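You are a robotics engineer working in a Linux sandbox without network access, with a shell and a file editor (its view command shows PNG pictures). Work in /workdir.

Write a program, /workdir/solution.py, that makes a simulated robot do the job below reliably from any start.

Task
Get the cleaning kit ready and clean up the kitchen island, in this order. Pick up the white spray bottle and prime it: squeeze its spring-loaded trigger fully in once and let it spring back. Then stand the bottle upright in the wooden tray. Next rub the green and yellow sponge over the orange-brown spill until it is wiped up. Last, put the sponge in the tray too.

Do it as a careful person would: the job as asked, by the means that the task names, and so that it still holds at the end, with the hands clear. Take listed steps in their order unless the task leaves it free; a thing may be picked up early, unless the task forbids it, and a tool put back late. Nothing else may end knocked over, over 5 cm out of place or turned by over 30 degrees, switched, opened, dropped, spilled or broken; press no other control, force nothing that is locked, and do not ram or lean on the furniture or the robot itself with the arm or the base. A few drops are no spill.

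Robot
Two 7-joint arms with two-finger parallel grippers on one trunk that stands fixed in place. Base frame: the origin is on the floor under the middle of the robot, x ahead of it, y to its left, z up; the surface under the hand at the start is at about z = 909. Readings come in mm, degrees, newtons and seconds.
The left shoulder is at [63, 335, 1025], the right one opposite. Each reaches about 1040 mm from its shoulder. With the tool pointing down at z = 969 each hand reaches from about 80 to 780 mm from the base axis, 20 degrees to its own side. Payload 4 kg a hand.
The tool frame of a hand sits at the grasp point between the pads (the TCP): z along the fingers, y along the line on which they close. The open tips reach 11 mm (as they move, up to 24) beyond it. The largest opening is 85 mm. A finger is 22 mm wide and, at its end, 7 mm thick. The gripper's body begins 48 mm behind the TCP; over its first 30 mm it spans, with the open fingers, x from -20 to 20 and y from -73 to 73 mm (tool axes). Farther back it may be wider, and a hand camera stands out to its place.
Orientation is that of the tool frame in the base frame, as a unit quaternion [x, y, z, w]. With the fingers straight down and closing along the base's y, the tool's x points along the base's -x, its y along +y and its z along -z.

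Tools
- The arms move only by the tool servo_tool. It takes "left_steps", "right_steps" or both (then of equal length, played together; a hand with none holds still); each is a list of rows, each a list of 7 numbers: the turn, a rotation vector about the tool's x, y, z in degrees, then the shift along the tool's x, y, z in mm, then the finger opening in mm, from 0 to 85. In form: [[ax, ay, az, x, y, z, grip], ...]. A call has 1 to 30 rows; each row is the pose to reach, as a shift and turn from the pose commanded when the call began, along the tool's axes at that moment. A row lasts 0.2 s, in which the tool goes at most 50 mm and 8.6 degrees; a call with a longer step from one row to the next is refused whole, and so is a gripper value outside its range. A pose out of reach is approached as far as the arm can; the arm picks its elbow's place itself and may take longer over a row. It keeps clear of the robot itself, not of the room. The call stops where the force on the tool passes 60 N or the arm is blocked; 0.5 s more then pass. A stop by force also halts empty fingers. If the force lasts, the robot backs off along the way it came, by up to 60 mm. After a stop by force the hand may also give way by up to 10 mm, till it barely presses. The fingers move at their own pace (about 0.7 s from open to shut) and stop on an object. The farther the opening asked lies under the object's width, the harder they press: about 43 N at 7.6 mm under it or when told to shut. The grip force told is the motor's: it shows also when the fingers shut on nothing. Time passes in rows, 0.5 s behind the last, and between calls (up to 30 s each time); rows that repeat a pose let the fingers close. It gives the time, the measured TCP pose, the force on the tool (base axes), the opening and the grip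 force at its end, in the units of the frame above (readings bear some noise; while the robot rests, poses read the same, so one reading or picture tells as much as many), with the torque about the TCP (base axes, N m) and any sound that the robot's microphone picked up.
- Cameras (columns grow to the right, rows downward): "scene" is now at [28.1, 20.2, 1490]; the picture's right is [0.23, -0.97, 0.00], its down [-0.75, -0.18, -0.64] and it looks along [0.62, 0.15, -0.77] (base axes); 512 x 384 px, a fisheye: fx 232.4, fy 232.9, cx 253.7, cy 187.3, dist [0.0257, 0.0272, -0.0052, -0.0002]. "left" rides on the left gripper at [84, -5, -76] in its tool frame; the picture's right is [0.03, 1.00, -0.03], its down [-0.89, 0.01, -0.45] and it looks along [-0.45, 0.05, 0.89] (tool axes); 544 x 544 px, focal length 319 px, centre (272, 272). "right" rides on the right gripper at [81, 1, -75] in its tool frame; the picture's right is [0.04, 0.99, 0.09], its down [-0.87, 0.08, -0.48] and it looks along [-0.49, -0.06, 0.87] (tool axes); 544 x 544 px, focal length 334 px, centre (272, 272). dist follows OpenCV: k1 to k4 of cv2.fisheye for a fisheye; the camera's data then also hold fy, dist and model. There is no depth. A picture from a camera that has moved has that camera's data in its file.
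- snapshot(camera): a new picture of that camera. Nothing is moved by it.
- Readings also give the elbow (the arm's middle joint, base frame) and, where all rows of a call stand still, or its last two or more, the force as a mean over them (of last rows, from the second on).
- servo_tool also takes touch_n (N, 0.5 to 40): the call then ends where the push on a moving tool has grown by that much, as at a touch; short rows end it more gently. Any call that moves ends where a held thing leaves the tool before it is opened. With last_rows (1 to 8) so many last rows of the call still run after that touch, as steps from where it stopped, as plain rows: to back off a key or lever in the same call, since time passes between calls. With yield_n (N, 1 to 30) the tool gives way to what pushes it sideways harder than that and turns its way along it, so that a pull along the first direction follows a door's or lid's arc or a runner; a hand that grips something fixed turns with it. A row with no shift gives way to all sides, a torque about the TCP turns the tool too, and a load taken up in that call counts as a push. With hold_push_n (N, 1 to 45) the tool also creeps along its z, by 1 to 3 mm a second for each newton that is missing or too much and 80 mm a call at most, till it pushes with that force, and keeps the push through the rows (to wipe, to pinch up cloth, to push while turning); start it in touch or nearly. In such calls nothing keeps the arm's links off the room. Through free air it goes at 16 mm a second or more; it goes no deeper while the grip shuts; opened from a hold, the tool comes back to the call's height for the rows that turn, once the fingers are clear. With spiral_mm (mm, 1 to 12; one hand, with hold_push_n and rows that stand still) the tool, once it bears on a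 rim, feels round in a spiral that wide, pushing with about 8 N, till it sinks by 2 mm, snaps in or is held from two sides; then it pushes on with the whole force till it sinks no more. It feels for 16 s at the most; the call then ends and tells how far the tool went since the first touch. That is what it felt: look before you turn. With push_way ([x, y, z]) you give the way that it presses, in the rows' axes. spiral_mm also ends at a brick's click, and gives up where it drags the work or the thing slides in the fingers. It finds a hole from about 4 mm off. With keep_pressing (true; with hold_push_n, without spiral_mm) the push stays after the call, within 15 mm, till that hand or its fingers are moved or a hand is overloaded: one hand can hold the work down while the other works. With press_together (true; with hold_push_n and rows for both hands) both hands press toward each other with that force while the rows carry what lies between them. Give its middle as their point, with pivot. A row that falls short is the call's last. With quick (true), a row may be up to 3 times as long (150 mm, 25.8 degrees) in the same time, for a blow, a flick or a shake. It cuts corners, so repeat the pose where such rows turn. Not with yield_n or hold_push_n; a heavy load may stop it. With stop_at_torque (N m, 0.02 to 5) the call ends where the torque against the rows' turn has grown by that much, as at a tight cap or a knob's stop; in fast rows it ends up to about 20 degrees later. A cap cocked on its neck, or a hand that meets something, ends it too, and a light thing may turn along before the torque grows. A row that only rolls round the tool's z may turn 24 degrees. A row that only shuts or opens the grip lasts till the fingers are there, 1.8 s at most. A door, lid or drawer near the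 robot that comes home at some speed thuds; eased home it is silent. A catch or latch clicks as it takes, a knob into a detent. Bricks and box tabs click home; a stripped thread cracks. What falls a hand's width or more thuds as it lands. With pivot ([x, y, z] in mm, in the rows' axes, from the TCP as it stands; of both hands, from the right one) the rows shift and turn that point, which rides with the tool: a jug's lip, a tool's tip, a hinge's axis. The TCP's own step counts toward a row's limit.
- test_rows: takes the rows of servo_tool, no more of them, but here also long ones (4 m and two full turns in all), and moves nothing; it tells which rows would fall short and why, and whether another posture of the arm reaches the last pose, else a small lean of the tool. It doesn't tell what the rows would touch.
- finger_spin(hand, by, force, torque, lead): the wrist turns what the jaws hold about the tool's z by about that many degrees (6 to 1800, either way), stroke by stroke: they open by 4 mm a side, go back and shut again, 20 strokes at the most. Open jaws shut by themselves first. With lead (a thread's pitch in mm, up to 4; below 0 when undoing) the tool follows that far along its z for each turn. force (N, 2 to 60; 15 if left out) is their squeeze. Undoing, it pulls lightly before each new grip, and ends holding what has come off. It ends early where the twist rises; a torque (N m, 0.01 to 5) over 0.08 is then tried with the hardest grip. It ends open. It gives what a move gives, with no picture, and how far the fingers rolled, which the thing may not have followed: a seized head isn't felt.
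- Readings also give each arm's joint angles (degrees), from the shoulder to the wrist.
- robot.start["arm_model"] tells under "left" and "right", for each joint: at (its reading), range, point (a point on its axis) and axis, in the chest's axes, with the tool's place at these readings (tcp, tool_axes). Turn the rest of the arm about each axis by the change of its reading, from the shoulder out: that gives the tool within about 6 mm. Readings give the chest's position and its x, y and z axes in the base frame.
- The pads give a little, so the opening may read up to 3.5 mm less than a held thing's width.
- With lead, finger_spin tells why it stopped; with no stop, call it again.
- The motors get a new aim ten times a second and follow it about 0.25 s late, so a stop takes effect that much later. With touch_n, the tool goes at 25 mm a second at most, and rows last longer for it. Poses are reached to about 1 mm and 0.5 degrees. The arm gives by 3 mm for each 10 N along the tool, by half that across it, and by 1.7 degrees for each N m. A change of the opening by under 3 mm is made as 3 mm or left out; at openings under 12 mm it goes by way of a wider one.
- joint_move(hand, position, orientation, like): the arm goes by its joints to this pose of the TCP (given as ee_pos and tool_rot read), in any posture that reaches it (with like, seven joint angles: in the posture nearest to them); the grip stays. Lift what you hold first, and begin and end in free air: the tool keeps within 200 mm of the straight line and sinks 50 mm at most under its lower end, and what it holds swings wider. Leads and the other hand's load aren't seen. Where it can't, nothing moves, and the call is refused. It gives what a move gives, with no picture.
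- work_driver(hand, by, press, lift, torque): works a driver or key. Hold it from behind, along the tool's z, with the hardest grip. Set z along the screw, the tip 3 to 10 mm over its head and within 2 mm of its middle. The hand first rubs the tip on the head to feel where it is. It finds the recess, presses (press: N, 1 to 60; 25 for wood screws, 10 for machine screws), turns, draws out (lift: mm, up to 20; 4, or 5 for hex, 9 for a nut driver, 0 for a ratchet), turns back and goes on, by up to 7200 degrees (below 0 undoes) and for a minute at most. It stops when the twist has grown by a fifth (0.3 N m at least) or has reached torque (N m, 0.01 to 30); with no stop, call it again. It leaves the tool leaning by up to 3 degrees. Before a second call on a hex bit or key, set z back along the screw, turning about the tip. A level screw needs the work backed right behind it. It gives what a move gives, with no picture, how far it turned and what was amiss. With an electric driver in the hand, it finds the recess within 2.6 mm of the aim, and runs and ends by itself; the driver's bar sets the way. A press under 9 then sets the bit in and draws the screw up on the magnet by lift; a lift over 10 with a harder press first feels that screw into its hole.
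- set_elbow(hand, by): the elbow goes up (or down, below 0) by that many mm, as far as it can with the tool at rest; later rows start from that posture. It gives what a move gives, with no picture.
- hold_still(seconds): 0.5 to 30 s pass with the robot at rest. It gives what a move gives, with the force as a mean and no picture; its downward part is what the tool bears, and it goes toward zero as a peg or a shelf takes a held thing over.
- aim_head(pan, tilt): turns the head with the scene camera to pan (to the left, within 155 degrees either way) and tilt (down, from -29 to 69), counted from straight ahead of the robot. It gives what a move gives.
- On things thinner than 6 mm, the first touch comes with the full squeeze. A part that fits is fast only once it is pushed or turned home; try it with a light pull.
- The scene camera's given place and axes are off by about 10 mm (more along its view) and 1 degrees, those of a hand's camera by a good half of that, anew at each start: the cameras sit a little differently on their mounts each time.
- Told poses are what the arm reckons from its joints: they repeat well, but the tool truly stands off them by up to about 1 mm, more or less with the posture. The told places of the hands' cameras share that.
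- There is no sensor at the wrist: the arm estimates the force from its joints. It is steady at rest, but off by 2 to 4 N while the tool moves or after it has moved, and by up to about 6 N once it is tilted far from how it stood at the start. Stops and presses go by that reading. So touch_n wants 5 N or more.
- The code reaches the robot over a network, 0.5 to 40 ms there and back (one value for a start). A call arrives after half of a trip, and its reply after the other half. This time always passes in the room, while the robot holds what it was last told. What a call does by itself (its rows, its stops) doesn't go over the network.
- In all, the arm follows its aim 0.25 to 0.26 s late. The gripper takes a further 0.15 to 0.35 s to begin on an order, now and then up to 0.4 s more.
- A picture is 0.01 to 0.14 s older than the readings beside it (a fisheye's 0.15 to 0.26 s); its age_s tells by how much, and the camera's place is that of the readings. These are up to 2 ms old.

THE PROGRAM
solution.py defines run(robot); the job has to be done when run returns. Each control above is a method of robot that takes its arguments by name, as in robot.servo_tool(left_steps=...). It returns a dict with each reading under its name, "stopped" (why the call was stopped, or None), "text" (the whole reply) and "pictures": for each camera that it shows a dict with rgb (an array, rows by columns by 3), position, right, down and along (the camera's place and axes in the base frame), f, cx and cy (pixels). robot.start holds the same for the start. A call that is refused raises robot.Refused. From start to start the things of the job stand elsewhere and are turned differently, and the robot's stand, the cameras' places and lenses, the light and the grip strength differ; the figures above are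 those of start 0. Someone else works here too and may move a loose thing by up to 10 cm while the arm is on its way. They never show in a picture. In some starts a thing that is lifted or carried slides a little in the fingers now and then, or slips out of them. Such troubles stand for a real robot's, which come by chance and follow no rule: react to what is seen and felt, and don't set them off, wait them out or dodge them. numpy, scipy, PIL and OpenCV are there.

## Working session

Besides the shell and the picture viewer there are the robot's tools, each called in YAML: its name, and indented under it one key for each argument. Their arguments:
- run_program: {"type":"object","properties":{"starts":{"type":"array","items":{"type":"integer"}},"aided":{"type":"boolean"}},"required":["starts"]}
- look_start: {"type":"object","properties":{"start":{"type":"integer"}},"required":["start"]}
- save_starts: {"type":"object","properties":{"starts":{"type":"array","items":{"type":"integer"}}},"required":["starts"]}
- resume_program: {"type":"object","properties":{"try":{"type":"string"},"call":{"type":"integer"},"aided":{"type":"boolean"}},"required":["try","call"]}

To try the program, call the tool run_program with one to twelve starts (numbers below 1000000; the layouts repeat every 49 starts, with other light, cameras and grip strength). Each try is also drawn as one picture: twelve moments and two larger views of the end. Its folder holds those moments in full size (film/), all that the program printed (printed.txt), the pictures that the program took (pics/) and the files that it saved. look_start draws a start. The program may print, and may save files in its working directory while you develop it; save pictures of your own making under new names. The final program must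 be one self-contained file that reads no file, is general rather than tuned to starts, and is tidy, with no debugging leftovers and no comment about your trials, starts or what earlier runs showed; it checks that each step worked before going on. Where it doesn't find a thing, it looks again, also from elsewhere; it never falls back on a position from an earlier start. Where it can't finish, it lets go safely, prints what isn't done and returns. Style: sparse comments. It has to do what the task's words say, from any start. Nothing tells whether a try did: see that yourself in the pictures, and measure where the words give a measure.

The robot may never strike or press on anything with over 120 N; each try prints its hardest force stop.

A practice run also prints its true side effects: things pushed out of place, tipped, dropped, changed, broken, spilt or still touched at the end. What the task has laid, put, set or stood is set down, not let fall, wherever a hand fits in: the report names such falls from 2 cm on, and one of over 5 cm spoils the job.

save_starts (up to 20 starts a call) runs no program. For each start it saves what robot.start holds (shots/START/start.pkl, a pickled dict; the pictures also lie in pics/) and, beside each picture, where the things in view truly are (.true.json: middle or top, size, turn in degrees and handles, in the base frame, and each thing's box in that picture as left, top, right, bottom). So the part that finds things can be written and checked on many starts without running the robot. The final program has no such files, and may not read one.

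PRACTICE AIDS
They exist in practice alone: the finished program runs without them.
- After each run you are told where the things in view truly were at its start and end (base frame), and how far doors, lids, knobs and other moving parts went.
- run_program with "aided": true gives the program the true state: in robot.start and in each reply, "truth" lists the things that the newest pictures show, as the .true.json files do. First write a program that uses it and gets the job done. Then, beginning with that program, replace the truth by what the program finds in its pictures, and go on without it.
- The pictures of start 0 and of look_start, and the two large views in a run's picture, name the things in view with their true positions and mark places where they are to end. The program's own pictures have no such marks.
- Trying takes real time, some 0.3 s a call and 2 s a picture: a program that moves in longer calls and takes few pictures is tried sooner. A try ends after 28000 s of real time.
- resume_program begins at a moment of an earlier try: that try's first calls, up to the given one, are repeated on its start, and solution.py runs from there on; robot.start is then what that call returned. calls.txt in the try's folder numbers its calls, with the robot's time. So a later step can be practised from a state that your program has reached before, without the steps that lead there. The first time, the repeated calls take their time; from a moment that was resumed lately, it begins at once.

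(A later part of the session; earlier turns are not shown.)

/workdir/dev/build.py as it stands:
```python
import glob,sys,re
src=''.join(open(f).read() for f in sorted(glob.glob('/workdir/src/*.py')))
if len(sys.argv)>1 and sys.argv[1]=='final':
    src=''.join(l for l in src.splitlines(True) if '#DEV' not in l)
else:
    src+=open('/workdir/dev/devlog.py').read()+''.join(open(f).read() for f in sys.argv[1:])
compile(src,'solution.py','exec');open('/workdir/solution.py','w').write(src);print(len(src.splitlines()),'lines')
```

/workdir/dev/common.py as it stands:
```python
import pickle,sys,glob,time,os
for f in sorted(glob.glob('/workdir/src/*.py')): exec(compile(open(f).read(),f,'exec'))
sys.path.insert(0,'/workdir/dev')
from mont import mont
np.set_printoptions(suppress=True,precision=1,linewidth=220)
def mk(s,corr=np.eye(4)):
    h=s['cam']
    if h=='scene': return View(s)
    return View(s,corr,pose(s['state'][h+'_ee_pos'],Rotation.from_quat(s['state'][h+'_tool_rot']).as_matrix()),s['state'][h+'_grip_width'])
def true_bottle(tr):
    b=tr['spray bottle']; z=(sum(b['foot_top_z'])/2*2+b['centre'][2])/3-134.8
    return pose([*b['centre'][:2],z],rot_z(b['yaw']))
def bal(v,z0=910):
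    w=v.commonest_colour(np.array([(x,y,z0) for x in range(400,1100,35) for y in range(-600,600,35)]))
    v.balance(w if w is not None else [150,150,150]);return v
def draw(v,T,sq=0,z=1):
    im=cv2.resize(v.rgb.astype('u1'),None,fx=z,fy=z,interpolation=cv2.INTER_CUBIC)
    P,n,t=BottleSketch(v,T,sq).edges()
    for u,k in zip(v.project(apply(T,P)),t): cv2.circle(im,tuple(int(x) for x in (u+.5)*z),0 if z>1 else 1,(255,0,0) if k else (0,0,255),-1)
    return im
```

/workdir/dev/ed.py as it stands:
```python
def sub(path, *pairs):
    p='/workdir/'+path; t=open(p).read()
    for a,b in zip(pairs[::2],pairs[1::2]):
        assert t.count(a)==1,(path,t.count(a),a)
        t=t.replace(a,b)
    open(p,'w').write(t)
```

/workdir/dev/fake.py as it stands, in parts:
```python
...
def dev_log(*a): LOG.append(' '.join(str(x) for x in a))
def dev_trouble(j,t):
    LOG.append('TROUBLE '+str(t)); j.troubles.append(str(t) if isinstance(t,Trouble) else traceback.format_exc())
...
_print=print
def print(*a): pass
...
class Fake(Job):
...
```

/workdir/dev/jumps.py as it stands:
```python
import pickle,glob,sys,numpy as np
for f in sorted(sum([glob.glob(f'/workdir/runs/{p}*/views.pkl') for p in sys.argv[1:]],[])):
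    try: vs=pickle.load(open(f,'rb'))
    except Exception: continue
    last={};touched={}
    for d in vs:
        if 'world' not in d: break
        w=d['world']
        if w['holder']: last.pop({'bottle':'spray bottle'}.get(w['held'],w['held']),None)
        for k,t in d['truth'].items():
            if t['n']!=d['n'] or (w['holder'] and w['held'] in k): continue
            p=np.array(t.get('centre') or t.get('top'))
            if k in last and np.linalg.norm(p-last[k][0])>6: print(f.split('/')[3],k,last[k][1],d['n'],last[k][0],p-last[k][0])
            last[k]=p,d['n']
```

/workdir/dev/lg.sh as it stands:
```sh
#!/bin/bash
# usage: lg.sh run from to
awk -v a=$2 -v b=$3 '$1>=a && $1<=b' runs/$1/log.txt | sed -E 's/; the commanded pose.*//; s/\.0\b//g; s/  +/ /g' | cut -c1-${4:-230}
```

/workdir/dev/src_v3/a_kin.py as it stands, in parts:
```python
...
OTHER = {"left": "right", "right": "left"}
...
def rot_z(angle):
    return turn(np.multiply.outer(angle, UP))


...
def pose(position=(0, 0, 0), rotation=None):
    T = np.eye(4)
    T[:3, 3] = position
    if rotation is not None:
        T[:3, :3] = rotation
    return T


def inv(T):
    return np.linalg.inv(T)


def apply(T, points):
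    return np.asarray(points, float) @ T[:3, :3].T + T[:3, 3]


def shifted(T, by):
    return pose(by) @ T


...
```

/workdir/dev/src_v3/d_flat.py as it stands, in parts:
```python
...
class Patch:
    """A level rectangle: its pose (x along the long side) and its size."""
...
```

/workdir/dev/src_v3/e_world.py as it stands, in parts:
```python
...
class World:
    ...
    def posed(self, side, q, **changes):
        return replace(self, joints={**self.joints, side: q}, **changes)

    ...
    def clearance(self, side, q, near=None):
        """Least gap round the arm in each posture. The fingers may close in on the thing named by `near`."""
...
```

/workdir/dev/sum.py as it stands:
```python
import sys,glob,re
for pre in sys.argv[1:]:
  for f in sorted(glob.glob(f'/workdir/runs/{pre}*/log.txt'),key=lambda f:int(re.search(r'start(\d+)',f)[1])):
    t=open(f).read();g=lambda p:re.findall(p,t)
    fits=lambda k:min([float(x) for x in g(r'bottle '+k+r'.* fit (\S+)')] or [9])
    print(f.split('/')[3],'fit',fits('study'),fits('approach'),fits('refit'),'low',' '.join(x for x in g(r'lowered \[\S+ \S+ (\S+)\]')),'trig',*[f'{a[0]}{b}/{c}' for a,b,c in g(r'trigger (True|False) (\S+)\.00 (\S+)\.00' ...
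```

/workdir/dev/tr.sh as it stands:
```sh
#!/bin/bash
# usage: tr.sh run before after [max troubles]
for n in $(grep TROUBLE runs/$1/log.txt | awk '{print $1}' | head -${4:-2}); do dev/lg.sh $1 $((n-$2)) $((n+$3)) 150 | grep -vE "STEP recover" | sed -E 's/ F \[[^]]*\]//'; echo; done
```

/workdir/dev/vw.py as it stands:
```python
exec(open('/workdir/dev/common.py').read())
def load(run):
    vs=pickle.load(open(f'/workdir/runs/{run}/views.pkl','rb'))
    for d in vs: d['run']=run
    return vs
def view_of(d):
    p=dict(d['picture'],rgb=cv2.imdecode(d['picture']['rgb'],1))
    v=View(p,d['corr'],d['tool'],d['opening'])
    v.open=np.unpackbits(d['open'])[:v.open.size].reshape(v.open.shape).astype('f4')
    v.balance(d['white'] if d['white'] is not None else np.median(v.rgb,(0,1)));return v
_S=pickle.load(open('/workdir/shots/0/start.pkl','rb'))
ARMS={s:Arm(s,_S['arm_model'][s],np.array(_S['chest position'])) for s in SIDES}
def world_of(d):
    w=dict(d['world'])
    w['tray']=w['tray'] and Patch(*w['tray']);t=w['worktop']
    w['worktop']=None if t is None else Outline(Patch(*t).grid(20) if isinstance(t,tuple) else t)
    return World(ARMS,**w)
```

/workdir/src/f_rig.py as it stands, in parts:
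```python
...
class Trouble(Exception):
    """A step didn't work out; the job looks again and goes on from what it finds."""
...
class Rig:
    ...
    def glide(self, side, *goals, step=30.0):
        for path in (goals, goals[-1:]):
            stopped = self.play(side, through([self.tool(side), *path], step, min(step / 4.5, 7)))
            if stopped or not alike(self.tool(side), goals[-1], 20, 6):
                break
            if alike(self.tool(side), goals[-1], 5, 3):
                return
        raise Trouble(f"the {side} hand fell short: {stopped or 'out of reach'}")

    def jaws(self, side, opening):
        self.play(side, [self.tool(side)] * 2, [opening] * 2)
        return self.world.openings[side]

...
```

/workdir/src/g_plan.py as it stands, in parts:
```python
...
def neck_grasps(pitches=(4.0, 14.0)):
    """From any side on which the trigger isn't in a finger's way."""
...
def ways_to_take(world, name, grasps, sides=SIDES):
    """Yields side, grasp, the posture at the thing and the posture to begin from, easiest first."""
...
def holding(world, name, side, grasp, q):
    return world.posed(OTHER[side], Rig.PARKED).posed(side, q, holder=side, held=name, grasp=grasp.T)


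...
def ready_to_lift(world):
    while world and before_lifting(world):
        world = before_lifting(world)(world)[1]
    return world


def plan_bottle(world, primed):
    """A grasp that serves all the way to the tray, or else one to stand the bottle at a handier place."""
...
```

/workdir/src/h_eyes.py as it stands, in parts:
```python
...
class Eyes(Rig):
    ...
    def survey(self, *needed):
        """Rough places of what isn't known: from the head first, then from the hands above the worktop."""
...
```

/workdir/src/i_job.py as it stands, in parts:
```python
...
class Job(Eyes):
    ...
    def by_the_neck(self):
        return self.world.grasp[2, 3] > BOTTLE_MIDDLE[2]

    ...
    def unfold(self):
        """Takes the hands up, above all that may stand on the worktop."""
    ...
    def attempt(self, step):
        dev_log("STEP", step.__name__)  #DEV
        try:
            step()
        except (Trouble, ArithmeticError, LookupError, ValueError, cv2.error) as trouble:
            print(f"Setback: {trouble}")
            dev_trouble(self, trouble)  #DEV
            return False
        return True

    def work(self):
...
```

```bash
cd /workdir && python3 dev/sum.py 021 | cut -c1-220; dev/tr.sh 021_start112 14 14 | cut -c1-190; python3 dev/jumps.py 021 | grep -v trigger; cut -c1-200 /tmp/f1.txt /tmp/f2.txt
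```

```text
021_start100 fit 0.8 0.72 0.83 low -2.8 -0.5 trig T21/1 stain 3000:1.00 0:1.00 cal 0.83 0.83 T 0 PRED 0 
021_start102 fit 0.8 0.71 0.84 low 1.2 2.5 trig T19/0 stain 2994:1.00 0:1.00 cal 0.95 0.91 T 0 PRED 0 
021_start103 fit 0.69 0.67 0.84 low 3.5 1.2 trig T20/0 stain 2987:1.00 0:1.00 cal 0.96 0.97 T 0 PRED 0 
021_start104 fit 0.83 0.72 0.85 low -0.2 -1.0 trig T21/0 stain 2762:1.00 0:1.00 cal 0.95 0.92 T 0 PRED 0 
021_start105 fit 0.7 0.76 0.82 low -1.1 -0.8 trig T18/-1 stain 3003:1.00 0:1.00 cal 0.96 0.95 T 0 PRED 0 
021_start106 fit 0.76 0.61 0.81 low -0.5 2.6 trig T21/0 stain 2852:1.00 0:1.00 cal 0.96 0.77 T 0 PRED 0 
021_start107 fit 0.78 0.74 0.82 low 1.5 1.6 trig T20/0 stain 2904:1.00 0:1.00 cal 0.89 0.97 T 0 PRED 0 
021_start110 fit 0.68 0.74 0.83 low -0.7 6.8 3.3 trig T21/1 stain 3000:1.00 0:1.00 cal 0.87 0.88 T 0 PRED 0 SLID
021_start111 fit 0.8 0.76 0.8 low -1.2 -0.2 trig T19/0 stain 2942:1.00 0:1.00 cal 0.96 0.95 T 0 PRED 0 
021_start112 fit 0.78 0.71 0.45 low -0.8 0.2 2.4 trig T20/0 stain 2929:1.00 0:1.00 cal 0.96 0.98 T 1 PRED 0 SLID
021_start113 fit 0.77 0.65 0.85 low 6.0 0.5 trig T22/1 stain 2872:1.00 0:1.00 cal 0.95 0.76 T 0 PRED 0 
021_start114 fit 0.67 0.7 0.84 low -0.3 -1.0 trig T19/0 stain 2961:1.00 0:1.00 cal 0.96 0.98 T 0 PRED 0 
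 28 55 bottle study [995.7 18.2 912.2] 101.87 0.01 fit 0.87 err [2.2 -1.2 2 0.9 0 0]
 28 55 plan left [2.7 7.5 189] [-0.3 -0.9 -0.1] [9.6 49.9 -32 78.6 -33.5 -45 49.4]
 29 63 . joint r [657.5 -580.8 1225.9] q [-23, 10, 0, 87, -6, 25, 5] w 85.20 0.10 
 30 66 . joint r [197.2 -705.2 1293.6] q [-70, -10, 0, 80, 0, 74, 0] w 85.20 0.00 
 31 69 . joint l [710.1 576.3 1264.6] q [-35, 15, -13, 79, -13, 23, 20] w 84.80 0.20 
 32 73 . joint l [864.6 36.9 1120.1] q [9, 49, -31, 78, -33, -44, 49] w 84.80 0.00 
 33 75 . servo l [864.6 37.1 1120.1] q [9, 49, -31, 78, -33, -44, 49] w 56.00 0.10 
 34 75 bottle approach [994.7 20 911] 101.02 0.06 fit 0.90 err [1.1 0.4 0.8 0 0.1 0]
 35 76 . servo l [932.4 29 1100.8] q [11, 58, -29, 62, -32, -36, 51] w 56.00 0.20 
 36 76 bottle approach [994.2 19.3 911.7] 101.96 0.02 fit 0.89 err [0.7 -0.2 1.5 1 0 0]
 37 78 . servo l [986.2 20.5 1097.7] q [15, 65, -26, 43, -44, -27, 64] w 56.00 0.10 
 38 78 bottle approach [993.7 19.2 911.7] 102.08 0.05 fit 0.86 err [0.1 -0.4 1.5 1.1 0.1 0]
 39 79 . servo l [986 20.3 1101] q [15, 65, -26, 43, -44, -27, 64] w 56.00 0.20 
 40 80 . servo l [985.8 20 1100.8] q [15, 65, -26, 43, -44, -27, 64] w 30.80 37.80 
 40 80 STEP handle_bottle
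 41 83 . servo l [891.1 52.6 1101.4] q [8, 53, -31, 75, -30, -42, 48] w 30.80 38.10 
 42 83 bottle refit [883 27.9 903.1] 111.89 5.57 fit 0.45 err [-22.2 -8.7 -10.6 11.9 -12.4 0]
 42 83 TROUBLE the bottle doesn't sit in the hand as it did
 43 83 load true-assumed [11.9 -3.2 1.9] yaw -1.76 tilt 16 SLID
 43 83 truth [('spray bottle', [911, 46, 1049], 100, 16), ('sponge', [489, -96, 927], None, None)]
 44 85 . servo l [891.3 52.4 1102.3] q [8, 53, -31, 75, -30, -42, 48] w 30.80 37.80 
 44 85 STEP handle_bottle
 45 88 . servo l [890.7 52.8 1189.3] q [9, 46, -29, 69, -43, -33, 58] w 30.80 37.20 
 46 91 . servo l [690.6 22.4 1189.7] q [29, 35, -30, 90, -65, -74, 59] w 30.80 38.20 
 47 91 bottle refit [698.1 19.5 999.9] 120.67 1.33 fit 0.88 err [0.5 0.5 0.7 0.7 -0.7 0]
 49 93 tray watch [0 0] 0.00
 49 93 load true-assumed [-0.7 -0.5 -1] yaw -1.67 tilt 2 
 50 100 . servo l [689.4 22.1 1101] q [31, 43, -26, 96, -59, -79, 47] w 30.80 37.40 {'touch_n': 12} !! stopped in row 27 (left hand)
 50 100 lowered [-1 -0.4 -0.8]
 51 102 . servo l [689.4 21.8 1098.7] q [31, 43, -26, 96, -60, -78, 48] w 56.00 0.00 
 52 105 . servo l [576 3.6 1168] q [38, 31, -31, 102, -72, -87, 53] w 56.00 0.10 
 53 106 . servo l [575.9 3.6 1168.2] q [38, 31, -31, 102, -72, -87, 53] w 85.20 0.10 
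 53 106 STEP take_bottle
 54 108 . joint l [464.6 43.2 1132.8] q [64, 6, -2, 126, -82, -56, 43] w 85.20 0.00 
 55 108 bottle study [698 24.5 911.2] 118.92 0.07 fit 0.90 err [1.2 1.2 1 -0.1 0.1 0]
 55 108 plan left [10 -0 80] [-1 0 -0.2] [-5.8 29.3 3.8 103 86 -67.3 -49.6]
 56 115 . joint l [577 38.7 1420.5] q [29, 8, 0, 114, 1, -61, -2] w 85.20 0.00 

2 2 OK 2 (-21, 'joint@18') {}
7 8 FAIL 1 (6, 'servo@29') {'the left hand fell short: out of reach': 14}
30 31 OK 2 (-11, 'joint@14') {}
53 8 FAIL 1 (6, 'servo@29') {'the left hand fell short: out of reach': 14}
63 18 OK 3 (-12, 'joint@16') {}
65 20 OK 3 (-9, 'joint@15') {}
78 33 OK 3 (-14, 'joint@19') {}
80 35 OK 3 (-10, 'joint@17') {}
94 2 OK 2 (-14, 'joint@18') {}
```

```bash
cd /workdir && export OMP_NUM_THREADS=1; python3 dev/fake.py 7 8 0 bottle | head -2; grep -n -B8 -A12 -m1 "fell short" /tmp/fake.log | cut -c1-150; cat /tmp/f2.txt; python3 -c "
exec(open('/workdir/dev/vw.py').read());print(ARMS['left'].low,ARMS['left'].high)"
```

```text
7 8 FAIL 1 (6, 'servo@29') {'the left hand fell short: out of reach': 14}
B [763.4 595.4 916.5] 150.0 S [401.2 -43.1 909.5] 125.0 T [681.7 522.5 909.5] 51.0 sp [ 621.9 -218.9  909.5]
59-46 joint_move right [ 307.3 -124.4 1084.1] [ 42. -21.   0. 125.   3.  43.  -1.]
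60-plan left [ 6.5 -0.  32.4] [-0.6  0.  -0.8] [127.1  -0.9  86.7 114.3 -13.8  33.5  24.3]
61-47 joint_move right [ 420.3 -427.5 1191.3] [-14. -16.   0. 102.   1.  59.  -0.]
62-48 joint_move right [ 197.9 -705.2 1293.1] [-70. -10.   0.  80.  -0.  75.   0.]
63-49 joint_move left [ 510.9  422.  1170.7] [29. -5. 43. 97. -7. 54. 12.]
64-50 joint_move left [ 378.3  -10.2 1061.7] [125.  -3.  82. 114.  -8.  33.  18.]
65-sponge approach [0. 0. 0.] 0
66-51 servo_tool left [ 378.3  -10.2 1061.7] [125.  -3.  82. 114.  -8.  33.  18.]
67:TROUBLE the left hand fell short: out of reach
68-STEP recover
69-STEP take_sponge
70-52 joint_move left [ 325.4   42.7 1081.9] [ 51. -13.   0. 125.  10.  30. -12.]
71-plan left [ 6.5 -0.  32.4] [-0.6  0.  -0.8] [127.1  -0.9  86.7 114.3 -13.8  33.5  24.3]
72-53 joint_move left [ 378.3  -10.2 1061.7] [125.  -3.  82. 114.  -8.  33.  18.]
73-sponge approach [0. 0. 0.] 0
74-54 servo_tool left [ 378.3  -10.2 1061.7] [125.  -3.  82. 114.  -8.  33.  18.]
75-TROUBLE the left hand fell short: out of reach
76-STEP recover
77-STEP take_sponge
78-55 joint_move left [ 325.4   42.7 1081.9] [ 51. -13.   0. 125.  10.  30. -12.]
79-plan left [ 6.5 -0.  32.4] [-0.6  0.  -0.8] [127.1  -0.9  86.7 114.3 -13.8  33.5  24.3]
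[-175. -126. -175.    2. -175. -117. -175.] [175. 126. 175. 145. 175. 117. 175.]
```

```bash
cd /workdir && python3 - <<'E'
import sys; sys.path.insert(0,'dev')
from ed import sub
sub('src/f_rig.py','''        for path in (goals, goals[-1:]):
''','''        begin = self.world.joints[side]
        for path in (goals, goals[-1:]):
''','''        raise Trouble(f"the {side} hand fell short: {stopped or 'out of reach'}")
''','''        if not stopped:
            self.world.shunned += ((side, begin),)
        raise Trouble(f"the {side} hand fell short: {stopped or 'out of reach'}")
''')
sub('src/i_job.py','''        try:
            step()
''','''        shunned = self.world.shunned
        try:
            step()
''','''            dev_trouble(self, trouble)  #DEV
''','''            dev_trouble(self, trouble)  #DEV
            if self.world.shunned is shunned:
                self.world.shunned = shunned[1:]
''')
E
export OMP_NUM_THREADS=1; python3 dev/fake.py 7 8 0 bottle | head -2; sleep 420; cut -c1-200 /tmp/f1.txt /tmp/f2.txt | grep -v "OK [23] .* {}"
```

```text
7 8 OK 2 (6, 'servo@29') {'the left hand fell short: out of reach': 1}
B [763.4 595.4 916.5] 150.0 S [633.9 491.6 918.5] -144.0 T [681.7 522.5 909.5] 51.0 sp [ 621.9 -218.9  909.5]
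7 8 FAIL 1 (6, 'servo@29') {'the left hand fell short: out of reach': 14}
53 8 FAIL 1 (6, 'servo@29') {'the left hand fell short: out of reach': 14}
99 8 FAIL 1 (6, 'servo@29') {'the left hand fell short: out of reach': 14}
145 8 FAIL 1 (6, 'servo@29') {'the left hand fell short: out of reach': 14}
172 35 OK 2 (1, 'servo@36') {'no free way for the left arm': 1}
done 184 [100.    2.3   5.7]
0 0 FAIL 0 (99, '') {'no way to take the bottle': 15}
1 1 FAIL 0 (99, '') {'no way to take the bottle': 15}
3 3 FAIL 0 (99, '') {'no way to take the bottle': 15}
4 4 FAIL 0 (99, '') {'no way to take the bottle': 15}
5 5 FAIL 0 (99, '') {'no way to take the bottle': 15}
```

```bash
cd /workdir && cat src/d_flat.py; cat src/b_view.py
```

```text
# ---------------------------------------------------------------- things that lie on the worktop

SPONGE = np.array([90.0, 60.0, 31.0])
SPONGE_HULL = box_corners((-0.5, 0.5), (-0.5, 0.5), (0, 1)) * SPONGE
TRAY_SIZE = np.array([430.0, 275.0])
TRAY_FLOOR, TRAY_WALL, TRAY_TOP = 9.0, 36.0, 55.0


class Patch:
    """A level rectangle: its pose (x along the long side) and its size."""

    def __init__(self, T, size):
        self.T, self.size, self.centre = T, np.array(size, float), T[:3, 3]

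    @classmethod
    def around(cls, points):
        centre, size, angle = cv2.minAreaRect(points[:, :2].astype(np.float32))
        return cls(pose([*centre, points[0, 2]], rot_z(angle + 90.0 * (size[1] > size[0]))), sorted(size)[::-1])

    def outside(self, points):
        """Level distance to the outline, negative inside."""
        over = abs(apply(inv(self.T), points)[..., :2]) - self.size / 2
        return norm(np.maximum(over, 0)) + np.minimum(over.max(-1), 0)

    def rim(self, margin=0.0, heights=(0,)):
        return apply(self.T, box_corners(*np.outer(self.size / 2 + margin, (-1, 0, 1)), heights))

    def grid(self, step):
        xs, ys = (np.arange(-(s // 2 // step), s // 2 // step + 1) * step for s in self.size)
        return apply(self.T, box_corners(xs, ys, (0,)))


class Outline:
    """A level convex polygon round some points."""

    def __init__(self, points):
        self.corners = cv2.approxPolyDP(cv2.convexHull(np.float32(points[:, :2])), 8, True)[:, 0]
        self.normals = unit((np.roll(self.corners, -1, 0) - self.corners)[:, ::-1] * [1, -1])

    def outside(self, points):
        return (points[..., :2] @ self.normals.T - (self.corners * self.normals).sum(1)).max(-1)

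    def grid(self, step, level, margin):
        xs, ys = (np.arange(low, high, step) for low, high in zip(self.corners.min(0), self.corners.max(0)))
        points = box_corners(xs, ys, (level,))
        return points[self.outside(points) < -margin]


class Plan:
    """A view redrawn from straight above, on a grid that lies on the worktop."""

    def __init__(self, view, centre, half, cell):
        self.view, self.cell = view, cell
        x, y = np.meshgrid(*(np.arange(-h, h, cell) for h in np.broadcast_to(half, 2)), indexing="ij")
        self.points = np.dstack([x, y, 0 * x]) + centre

    def draw(self, image, height=0.0):
        at = self.view.project(self.points + height * UP).astype(np.float32)
        return cv2.remap(np.float32(image) * self.view.open, at, None, cv2.INTER_LINEAR)

    def mean_within(self, drawn, size, yaw, inner, outer):
        """For a rectangle at each point, the mean over what lies between these distances from its outline."""
        off = Patch(pose(rotation=rot_z(yaw)), size).outside(Plan(None, 0, 384, self.cell).points)
        kernel = np.float32((off > inner) & (off < outer))
        return cv2.filter2D(drawn, -1, kernel / kernel.sum(), borderType=cv2.BORDER_CONSTANT)

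    def place_of(self, score):
        return self.points.reshape(-1, 3)[score.argmax()].copy()

    def blobs(self, mask, thinnest):
        n = int(thinnest / self.cell) | 1
        mask = cv2.morphologyEx(np.uint8(mask), cv2.MORPH_OPEN, cv2.getStructuringElement(cv2.MORPH_ELLIPSE, (n, n)))
        labels, _ = ndimage.label(mask)
        return [labels == k + 1 for k in np.argsort(-np.bincount(labels.ravel())[1:])[:8]]

    def footprint(self, colour, heights, thinnest):
        """Outline of an upright-sided thing: the ground whose verticals show its colour at all these heights."""
        solid = np.all([ndimage.binary_fill_holes(self.draw(colour, h) > 0.5) for h in heights], 0)
        seen = np.all([self.draw(1.0, h) > 0.5 for h in heights], 0)
        seen = ndimage.binary_erosion(seen, iterations=2)
        return [Patch.around(self.points[blob]) for blob in self.blobs(solid, thinnest) if seen[blob].mean() > 0.99]


def plain(view):
    return (abs(view.red) < 0.07) & (abs(view.blue) < 0.09) & (view.light > -0.25) & (view.light < 0.2)


def find_worktop(plan):
    """Points of the largest bare stretch of the worktop."""
    blobs = plan.blobs((plan.draw(plain(plan.view)) > 0.5) & (norm(plan.points[..., :2]) < 1800), 110)
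    return plan.points[blobs[0]] if blobs and blobs[0].sum() * plan.cell ** 2 > 3e5 else None


def woodiness(view):
    return cv2.GaussianBlur(view.red - view.blue, (0, 0), 0.8) * (view.red > 0.08)


def spot_tray(plan):
    """The rough place of a wooden rectangle that has bare worktop round it."""
    wood = np.minimum(*(plan.draw(np.clip(woodiness(plan.view) / 0.4, 0, 1), h) for h in (2, TRAY_WALL)))
    bare, best, rough = plan.draw(plain(plan.view)), 0.2, None
    for yaw in np.arange(0.0, 180, 6):
        inside = plan.mean_within(wood, TRAY_SIZE, yaw, -np.inf, -10)
        score = np.clip(2.5 * inside - 1.5, 0, 1) * plan.mean_within(bare, TRAY_SIZE, yaw, 30, 110)
        if score.max() > best:
            best, rough = score.max(), Patch(pose(plan.place_of(score), rot_z(yaw)), TRAY_SIZE)
    return rough


def find_tray(plan):
    rough = spot_tray(plan)
    if rough is None:
        return None
    warmth, off = woodiness(plan.view), rough.outside(plan.points)
    typical = np.median(plan.draw(warmth)[off < -40])
    for share in (0.55, 0.7, 0.8):
        wood = [ndimage.binary_fill_holes(plan.draw(warmth, h) > share * typical) for h in (2, TRAY_WALL)]
        for blob in plan.blobs(wood[0] & wood[1] & (off < 70), 50)[:1]:
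            tray = Patch.around(plan.points[blob])
            if abs(tray.size - TRAY_SIZE).max() < 70 and blob.sum() * plan.cell ** 2 > 0.85 * tray.size.prod():
                return tray
    return None


def track_tray(view, tray, worktop):
    """Where the known tray now is, in a view that may show only parts of it."""
    plan, warmth = Plan(view, tray.centre, 420, 4), woodiness(view)
    typical = np.percentile(plan.draw(warmth)[tray.outside(plan.points) < 0], 85)
    wood = np.minimum(*(plan.draw(np.where(warmth > 0.5 * typical, 1.0, -0.5), h) for h in (2, TRAY_WALL)))
    wood *= worktop.outside(plan.points) < 20
    away = norm(plan.points - tray.centre)
    best, placed = -np.inf, tray.T
    for spin in np.arange(-30.0, 31, 2):
        yaw = heading(tray.T[:3, 0]) + spin
        score = plan.mean_within(wood, tray.size, yaw, -np.inf, 0) - (away + 2 * abs(spin)) / 5e3 - (away > 140)
        if score.max() > best:
            best, placed = score.max(), pose(plan.place_of(score), rot_z(yaw))
    return placed


def sponge_colours(view):
    green = (view.red < -0.2) & (view.blue < -0.1) & (view.blue < 0.3 * view.red) & (view.light > -1.6)
    yellow = (view.blue < -0.3) & (view.red < -0.25 * view.blue) & (view.light > -1.3)
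    return green, yellow


def find_sponge(plan, worktop):
    green, yellow = sponge_colours(plan.view)
    either = cv2.morphologyEx(np.uint8(green | yellow), cv2.MORPH_CLOSE, np.ones((3, 3)))
    slack = 12 if plan.view.dist is None else 32
    for colour, heights in ((green, (24, 30)), (either, (3, 30))):
        for patch in plan.footprint(colour, heights, 12):
            if abs(patch.size - SPONGE[:2]).max() < slack and worktop.outside(patch.centre) < 60:
                return patch.T
    return None


def sponge_agreement(view, T):
    """How well the sponge's colours cover its outline at that pose, as far as the view shows it."""
    plan, colour = Plan(view, T[:3, 3], 90, 1.5), np.logical_or(*sponge_colours(view))
    seen, solid = (np.minimum(plan.draw(image, 24), plan.draw(image, 30)) > 0.5 for image in (1.0, colour))
    off = Patch(T, SPONGE[:2]).outside(plan.points)
    return (solid & (off < 0)).sum() / max((solid & (off < 15) | seen & (off < 0)).sum(), 600)


def find_spill(plan, allowed, faintest=0.14, thinnest=12):
    """Points of the worktop that are stained orange-brown."""
    view = plan.view
    warmth = cv2.GaussianBlur(view.red - view.blue, (0, 0), 1.0)
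    stain = (warmth > faintest) & (view.red > 0.18 * warmth) & (view.light > -0.6)
    rim = ~ndimage.binary_erosion(allowed, iterations=2)
    blobs = [plan.points[b] for b in plan.blobs((plan.draw(stain) > 0.5) & allowed, thinnest) if rim[b].mean() < 0.15]
    return [points for points in blobs if np.ptp(points, axis=0).max() < 220]


# ---------------------------------------------------------------- pictures

def sample(image, pixels, outside=0.0):
    pixels = np.asarray(pixels)
    return ndimage.map_coordinates(image, [pixels[..., 1], pixels[..., 0]], order=1, cval=outside)


class View:
    """A picture with its camera; hand pictures also know the tool's pose and opening."""

    def __init__(self, picture, correction=np.eye(4), tool=None, opening=None):
        self.rgb = np.asarray(picture["rgb"], np.float32)
        axes = np.column_stack([picture["right"], picture["down"], picture["along"]])
        self.T = pose(picture["position"], Rotation.from_matrix(axes).as_matrix()) @ correction
        self.eye = self.T[:3, 3]
        self.f = np.array([picture["f"], picture.get("fy", picture["f"])])
        self.centre = np.array([picture["cx"], picture["cy"]]) - 0.5
        self.size = np.array(self.rgb.shape[1::-1])
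        self.dist = picture["dist"] if picture.get("model") == "fisheye" else None
        self.tool, self.opening = tool, opening
        self.open = np.ones(self.rgb.shape[:2], np.float32)
        if tool is not None:
            for part in gripper_parts(opening):
                self.hide(apply(tool, part))

    def pixels(self, local):
        if self.dist is None:
            return local[..., :2] / np.maximum(local[..., 2:], 5.0) * self.f + self.centre
        angle = np.arctan2(norm(local[..., :2]), local[..., 2])
        radius = angle * np.polyval([*self.dist[::-1], 1.0], np.minimum(angle, 1.5) ** 2)
        return unit(local[..., :2]) * radius[..., None] * self.f + self.centre

    def project(self, points):
        return self.pixels((np.asarray(points, float) - self.eye) @ self.T[:3, :3])

    def hide(self, points):
        """Marks the image of these points' hull as blocked by the robot."""
        if np.any((points - self.eye) @ self.T[:3, 2] > 20):
            hull = cv2.convexHull(np.clip(self.project(points), -3e3, 3e3).astype(np.int32))
            cv2.fillConvexPoly(self.open, hull, 0)

    def commonest_colour(self, points):
        at = self.project(points)
        at = at[sample(self.open, at) > 0.9]
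        soft = cv2.blur(self.rgb, (5, 5))
        colours = np.log(np.column_stack([sample(soft[..., c], at) for c in range(3)]) + 1)
        colours = colours[(colours.mean(1) > 3.5) & (colours[:, 0] - colours[:, 2] < 0.5)]
        if len(colours) < 15:
            return None
        close = norm((colours[:, None] - colours) @ [[1, 0, 0], [-1, -1, 0.3], [0, 1, 0]]) < 0.05
        return np.exp(np.median(colours[close[close.sum(1).argmax()]], 0))

    def balance(self, worktop):
        """Colour measures relative to the worktop's colour, which takes out light and colour cast."""
        self.log = np.log(cv2.GaussianBlur(self.rgb, (0, 0), 0.7) / np.float32(worktop) * 0.94 + 0.06)
        self.light = self.log[..., 1]
        self.red, self.blue = self.log[..., 0] - self.light, self.log[..., 2] - self.light
        self.teal = (np.clip((-self.red - 0.1) / 0.3, 0, 1) * self.open * (self.light > -1.5)
                     * np.clip((self.blue - 0.25 * self.red + 0.1) / 0.08, 0, 1)
                     * np.clip((0.15 - self.blue - 0.4 * self.red) / 0.08, 0, 1)).astype(np.float32)


def box_corners(xs, ys, zs):
    return np.array(list(itertools.product(xs, ys, zs)), float)


def tip_reach(opening):
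    """How far the fingertips stand beyond the TCP: the fingers swing on 57 mm links."""
    return np.sqrt(57.15 ** 2 - (opening / 2 - 5.2) ** 2) - 32.8


def gripper_parts(opening):
    tip, y = tip_reach(opening), opening / 2
    finger = np.vstack([box_corners((-12, 12), (y - 1, y + 9), (tip + 1, tip - 39)),
                        box_corners((-9, 9), (y + 15,), (tip - 10, tip - 39))])
    links = np.vstack([box_corners((-20, 20), (y + 3, y + 35), (tip - 38,)),
                       box_corners((-20, 20), (5, 75), (-85,))])
    palm = box_corners((-38, 38), (-40, 40), (-74, -90))
    return [palm] + [part * [1, side, 1] for part in (finger, links) for side in (1, -1)]


def pad_outline(opening):
    """Points on the edges of the dark pads (tool frame), and points just outside of them."""
    tip, corner = tip_reach(opening), 5.0
    arc = np.radians(np.linspace(15, 75, 4))
    edge = [(-11, 0, tip - d, -1, 0) for d in np.linspace(corner, 34, 16)]
    edge += [(11, 1.5, tip - d, 1, 0) for d in np.linspace(corner, 34, 16)]
    edge += [(x, 0, tip, 0, 1) for x in np.linspace(-6, 6, 10)]
    edge += [(corner - 11 - corner * np.cos(a), 0, tip - corner + corner * np.sin(a), -np.cos(a), np.sin(a))
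             for a in arc]
    edge = np.array(edge)
    on = edge[:, :3] + [0, opening / 2, 0]
    off = on + 0.2 * np.column_stack([edge[:, 3], 0 * edge[:, 3], edge[:, 4]])
    along = on + 0.2 * np.column_stack([edge[:, 4], 0 * edge[:, 3], -edge[:, 3]])
    return [np.vstack([p, p * [1, -1, 1]]) for p in (on, off, along)]


def calibrate_on_fingers(views):
    """The hand camera's true pose relative to its told one, from where its own finger pads show."""
    slopes, outlines = [], []
    for view in views:
        light = np.log(view.rgb.mean(2) + 25)
        slopes.append({s: [ndimage.gaussian_filter(light, s, order=o) * s for o in ((0, 1), (1, 0))]
                       for s in (3.0, 1.0)})
        outlines.append([apply(inv(view.T) @ view.tool, p) for p in pad_outline(view.opening)])

    def edges(k, x):
        on, off, along = (views[k].pixels(apply(inv(pose(x[:3], turn(x[3:]))), p)) for p in outlines[k])
        normal = unit((along - on)[:, ::-1] * [1, -1])
        return on, normal * np.sign(((off - on) * normal).sum(1))[:, None]

    def rise(k, scale, at, normal):
        across, down = (sample(g, at) for g in slopes[k][scale])
        return across * normal[..., 0] + down * normal[..., 1] - abs(across * normal[..., 1] - down * normal[..., 0])

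    side = np.arange(-17, 17.1, 1.3)
    shifts = np.array([(x, y + 0.3 * z, z) for x in side for y in 1.3 * side for z in np.arange(-36, 37, 2.5)])
    score = -0.1 * norm(shifts / [4, 4, 9]) ** 2
    for k, view in enumerate(views):
        at = view.pixels(outlines[k][0][None, ::2] - shifts[:, None])
        score += np.clip(rise(k, 3.0, at, edges(k, np.zeros(6))[1][::2]), 0, 0.2).sum(1) / 0.2
    x = np.r_[shifts[score.argmax()], 0, 0, 0]
    prior = np.diag(1 / np.array([5, 5, 10, 0.5, 0.5, 0.5]) ** 2)
    for reach in (8, 6, 4, 3, 2, 2):
        A, b, hits = prior.copy(), -prior @ x, []
        offsets = np.arange(-reach, reach + 0.1, 0.25)
        for k in range(len(views)):
            at, normal = edges(k, x)
            profile = rise(k, 1.0, at[:, None] + offsets[:, None] * normal[:, None], normal[:, None])
            miss = offsets[profile.argmax(1)]
            weight = (profile.max(1) > 0.04) / (1 + (3 * miss / reach) ** 2) ** 2
            J = np.column_stack([((edges(k, x + 0.01 * e)[0] - at) * normal).sum(1) / 0.01 for e in np.eye(6)])
            A, b = A + J.T * weight @ J, b + J.T * weight @ miss
            hits += list(weight[np.all((at > 0) & (at < views[k].size - 1), 1)] > 0.1)
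        x = x + np.linalg.solve(A, b)
    return pose(x[:3], turn(x[3:])), np.sum(hits) / max(len(hits), 40)
```

```bash
cd /workdir && pkill -f fake.py; cat src/c_bottle.py | head -120; cat > /tmp/a.py <<'E'
import sys; sys.argv=sys.argv[:1]
exec(open('/workdir/dev/fake.py').read())
for seed in range(24):
    j=Fake(seed,0,'lying');j.unfold();j.survey('tray');w=j.world
    W=list(ways_to_take(w,'bottle',neck_grasps()))
    R=[ready_to_lift(holding(w,'bottle',s,g,q)) for s,g,q,b in W[:12]]
    _print(seed,'neck',apply(w.bottle,[0,0,189]),'foot',w.bottle[:3,3],len(W),sum(r is not None for r in R))
E
OMP_NUM_THREADS=1 python3 /tmp/a.py
```

```text
# ---------------------------------------------------------------- the bottle
# Its frame: origin under the middle of its foot, z up the neck, the nozzle toward -x.

BODY = ((0, 51, 27), (7, 53, 29), (99, 53, 29), (114, 49, 27), (130, 40.5, 24), (160, 25, 19), (182, 13.5, 13.5))
COLLAR_RADIUS = 16.3
TRIGGER_PIVOT = np.array([-35.3, 0.0, 248.0])
TRIGGER_TRAVEL = 20.0
BOTTLE_MIDDLE = np.array([0.0, 0.0, 130.0])
WHITE, TEAL = 1, 2


def ring(z, a, b, count=24):
    power = 1.0 if a == b else 0.8
    angle = np.linspace(0, 2 * np.pi, count, endpoint=False)
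    round_ = np.column_stack([np.cos(angle), np.sin(angle)])
    return np.column_stack([np.sign(round_) * abs(round_) ** power * [a, b], np.full(count, z)])


def slab(profile, half):
    return np.array([(x, y, z) for x, z in profile for y in (-half, half)], float)


def label_strips(side, xs, bottom, top):
    xs = np.asarray(xs, float)
    ys = side * 29.2 * (1 - abs(xs / 53.2) ** 2.5) ** 0.4
    low, high = (np.column_stack([xs, ys, np.interp(xs, np.linspace(xs[0], xs[-1], len(z)), z)])
                 for z in (bottom, top))
    return [(np.array([low[k], low[k + 1], high[k + 1], high[k]]), side * unit(np.cross(UP, low[k + 1] - low[k])))
            for k in range(len(xs) - 1)]


FRONT_LABEL = (-49, -43, -33, -18, 0, 18, 33, 43, 49)
LABELS = (label_strips(-1, FRONT_LABEL, (38, 53), (97.5,)) + label_strips(-1, FRONT_LABEL, (12,), (24, 31, 38, 37))
          + label_strips(1, (-40, -30, -15, 0, 15, 30, 40), (77.5,), (84.5,))
          + label_strips(1, (-44.5, -40), (14,), (84.5,)) + label_strips(1, (40, 44.5), (14,), (84.5,)))
BELLY = np.vstack([ring(*r) for r in BODY[:5]])
SHOULDER = np.vstack([ring(*r) for r in BODY[4:]])
NECK, COLLAR, STEM = (np.vstack([ring(z, r, r, 16) for z in zs]) for zs, r in
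                      (((182, 207), 13.5), ((207, 225), COLLAR_RADIUS), ((225, 238), 10.5)))
HEAD = slab(((-44, 249), (-44, 268.5), (18, 266), (18, 236), (-12, 238)), 11.5)
SPUR = slab(((18, 236), (18, 266), (26, 264), (33, 257), (40, 229), (38, 226), (33, 226)), 11.5)
NOZZLE = slab(((-58, 251.5), (-58, 266), (-44, 266), (-44, 251.5)), 7.2)
TRIGGER = (slab(((-39, 247), (-31.5, 245), (-40, 222), (-46, 221.5)), 6.5),
           slab(((-40, 222), (-46, 221.5), (-44.6, 202), (-40, 201.5)), 6.5))
BOTTLE_HULL = np.vstack([BELLY, HEAD, SPUR, NOZZLE])


def bottle_parts(eye, squeeze):
    """The bottle's convex parts with their colours, from far to near as seen from `eye`."""
    def stack(low, high, seen_from_high):
        return low + high if seen_from_high else high + low

    x, _, z = eye
    trigger = [((p - TRIGGER_PIVOT) @ rot_y(squeeze) + TRIGGER_PIVOT, TEAL) for p in TRIGGER]
    top = stack([(NECK, WHITE)], [(COLLAR, TEAL), (STEM, TEAL)], z > 207)
    top = stack(stack(trigger, top, x > -20), [(HEAD, WHITE)], z > 240)
    top = stack([(NOZZLE, TEAL)], stack(top, [(SPUR, WHITE)], x > 17), x > -44)
    labels = [(strip, TEAL) for strip, normal in LABELS if unit(eye - strip[0]) @ normal > 0.12]
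    return stack([(BELLY, WHITE), (SHOULDER, WHITE)] + labels, top, z > 195)


class BottleSketch:
    """The bottle as it would show in a view, drawn in a window round it."""

    def __init__(self, view, T, squeeze=0.0):
        self.view, self.parts = view, []
        outline = view.project(apply(T, BOTTLE_HULL))
        self.low = np.clip(np.floor(outline.min(0)) - 6, -200, view.size + 190).astype(int)
        self.shape = np.clip(np.ceil(outline.max(0)) + 7, -190, view.size + 200).astype(int) - self.low
        self.zoom = 4 if self.shape.max() < 150 else 2
        self.ids = np.zeros(self.shape[::-1] * self.zoom, np.uint8)
        for k, (points, colour) in enumerate(bottle_parts(apply(inv(T), view.eye), squeeze), 1):
            at = np.clip(view.project(apply(T, points)), -3e3, 3e3)
            hull = cv2.convexHull(at.astype(np.float32), returnPoints=False)[:, 0]
            cv2.fillConvexPoly(self.ids, np.round(self.fine(at[hull]) * 16).astype(np.int32), k, shift=4)
            self.parts.append((points[hull], at[hull], colour))
        self.colours = np.array([0] + [part[2] for part in self.parts])

    def fine(self, at):
        return (at - self.low + 0.5) * self.zoom - 0.5

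    def part_at(self, at):
        column, row = np.clip(np.round(self.fine(at)), 0, self.shape * self.zoom - 1).astype(int).T
        return self.ids[row, column]

    def mask(self, colour):
        return cv2.resize(np.float32(self.colours == colour)[self.ids], tuple(self.shape), interpolation=cv2.INTER_AREA)

    def window(self, image, margin=0):
        move = np.float32([[1, 0, margin - self.low[0]], [0, 1, margin - self.low[1]]])
        return cv2.warpAffine(image, move, tuple(self.shape + 2 * margin))

    def edges(self):
        """Model points on visible edges, their outward image normals, and which of them bound teal."""
        rows = []
        for k, (points, at, _) in enumerate(self.parts, 1):
            run = np.roll(at, -1, 0) - at
            ends = np.r_[0, np.cumsum(norm(run))]
            place = np.interp(np.arange(0.5, ends[-1], 6 / self.zoom), ends, np.arange(len(ends)))
            i, share = place.astype(int) % len(at), (place % 1)[:, None]
            rows.append(np.column_stack([points[i] * (1 - share) + np.roll(points, -1, 0)[i] * share,
                                         at[i] + run[i] * share, unit(run[i][:, ::-1] * [1, -1]), np.full(len(i), k)]))
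        rows = np.vstack(rows)
        at, normal, own = rows[:, 3:5], rows[:, 5:7], rows[:, 7].astype(int)
        inner, outer = self.part_at(at - normal * 1.5 / self.zoom), self.part_at(at + normal * 3 / self.zoom)
        keep = (inner == own) & (self.colours[outer] < self.colours[own])
        keep &= sample(self.view.open, at + 2 * normal) * sample(self.view.open, at - 2 * normal) > 0.9
        return rows[keep, :3], normal[keep], self.colours[own[keep]] == TEAL

    def likeness(self):
        drawn = cv2.GaussianBlur(self.mask(TEAL) * self.window(self.view.open), (0, 0), 1.0)
        seen = cv2.GaussianBlur(self.window(self.view.teal), (0, 0), 0.7)
        return float((drawn * seen).sum() / np.sqrt(((drawn ** 2).sum() + 2) * ((seen ** 2).sum() + 2)))


def slide_bottle(view, T, within, level=True):
    """Shifts a guess, by up to `within` mm across the view, to where its teal parts match best."""
    middle = apply(T, BOTTLE_MIDDLE)
0 neck [1051.8   22.2  937.5] foot [863.8  42.  937.5] 0 0
1 neck [973.3  62.4 943.9] foot [793.6   4.  943.9] 0 0
2 neck [ 559.3 -300.2  929.6] foot [ 636.2 -127.5  929.6] 45 6
3 neck [1001.8 -126.   932.1] foot [838.1 -31.5 932.1] 0 0
4 neck [821.7 200.2 933.7] foot [744.8  27.5 933.7] 5 4
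5 neck [ 642.8 -976.   938.1] foot [ 479.1 -881.5  938.1] 0 0
6 neck [ 816.7 -234.2  936.1] foot [739.8 -61.5 936.1] 16 9
7 neck [ 521.3 -403.2  938.5] foot [ 482.  -218.4  938.5] 48 11
8 neck [1040.    55.9  940.8] foot [899.6 -70.6 940.8] 0 0
9 neck [ 729.2 -284.8  937.1] foot [ 917.2 -265.   937.1] 37 0
10 neck [ 716.9 -135.4  935.8] foot [828.   17.5 935.8] 25 0
11 neck [686.8 -74.  931.5] foot [ 523.1 -168.5  931.5] 6 4
12 neck [762.2 -59.  939. ] foot [925.9  35.5 939. ] 27 0
13 neck [1182.8  126.   939.3] foot [1019.1   31.5  939.3] 0 0
14 neck [ 629.7 -172.4  948.1] foot [ 809.4 -114.   948.1] 62 4
15 neck [673.  466.  946.9] foot [673.  277.  946.9] 21 12
16 neck [951.7  53.2 933. ] foot [ 874.8 -119.5  933. ] 0 0
17 neck [343.2  10.  938.8] foot [506.9 -84.5 938.8] 89 6
18 neck [ 485.3 -329.2  934.2] foot [ 562.2 -156.5  934.2] 46 8
19 neck [838.1 307.4 946.9] foot [727.  154.5 946.9] 0 0
20 neck [1180.3  -73.4  934.2] foot [1000.6  -15.   934.2] 0 0
21 neck [931.8 248.  941.4] foot [768.1 153.5 941.4] 0 0
22 neck [888.3 -55.4 947.6] foot [708.6   3.  947.6] 0 0
23 neck [1061.3  250.4  936.4] foot [881.6 192.  936.4] 0 0
```

```bash
cd /workdir && cat > dev/exp_events.py <<'E'

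class TestJob(Job):
    def __init__(self, robot):
        super().__init__(robot)
        h = int(robot.start['pictures']['scene']['rgb'].sum())
        self.rng = np.random.default_rng(h)
        self.ev = set(['ABC', 'FD', 'GE'][h % 3])
        print('EVENTS', sorted(self.ev))
    def due(self, e):
        if e in self.ev:
            self.ev.remove(e); dev_log('EVENT', e); return True
    def jump(self, T):
        return shifted(T @ pose(rotation=rot_z(self.rng.uniform(-20, 20))), rot_z(self.rng.uniform(0, 360)) @ [self.rng.uniform(30, 100), 0, 0])
    def drop(self):
        w = self.world; s = w.holder; g = self.grip[s]
        self.jaws(s, 75)
        self.jaws(s, g) if w.held == 'sponge' else self.jaws(s, g)
    def ready_cameras(self, t):
        super().ready_cameras(t)
        w = self.world
        if self.due('A'):
            true = replace(w)
            for _ in range(20):
                w.bottle = self.jump(true.bottle)
                try: side, g, begin = plan_bottle(w, False)
                except Trouble: continue
                if true.posed(OTHER[side], Rig.PARKED).clearance(side, begin)[0] > 15: break
    def study_sponge(self):
        super().study_sponge()
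        if self.due('B'): self.world.sponge = self.jump(self.world.sponge)
    def close_on(self, *a):
        super().close_on(*a)
        if self.due('C'):
            w = self.world; D = self.jump(w.tray.T) @ inv(w.tray.T)
            w.tray = Patch(D @ w.tray.T, w.tray.size); self.tray_watch = self.tray_watch[0], D @ self.tray_watch[1]
    def move_bottle(self, path, step=20):
        if self.primed and self.due('G'):
            k = max(len(path) // 2, 1)
            super().move_bottle(path[:k], step); self.drop(); path = path[k:]
        super().move_bottle(path, step)
        if not self.by_the_neck() and self.due('F'): self.drop()
    def travel(self, side, *a):
        w = self.world
        if w.holder and w.held == 'sponge' and self.wiped and self.due('E'): self.drop()
        super().travel(side, *a)
        if w.holder and w.held == 'sponge' and self.due('D'): self.drop()
Job = TestJob
E
python3 dev/build.py dev/exp_events.py
```

```text
2138 lines
```

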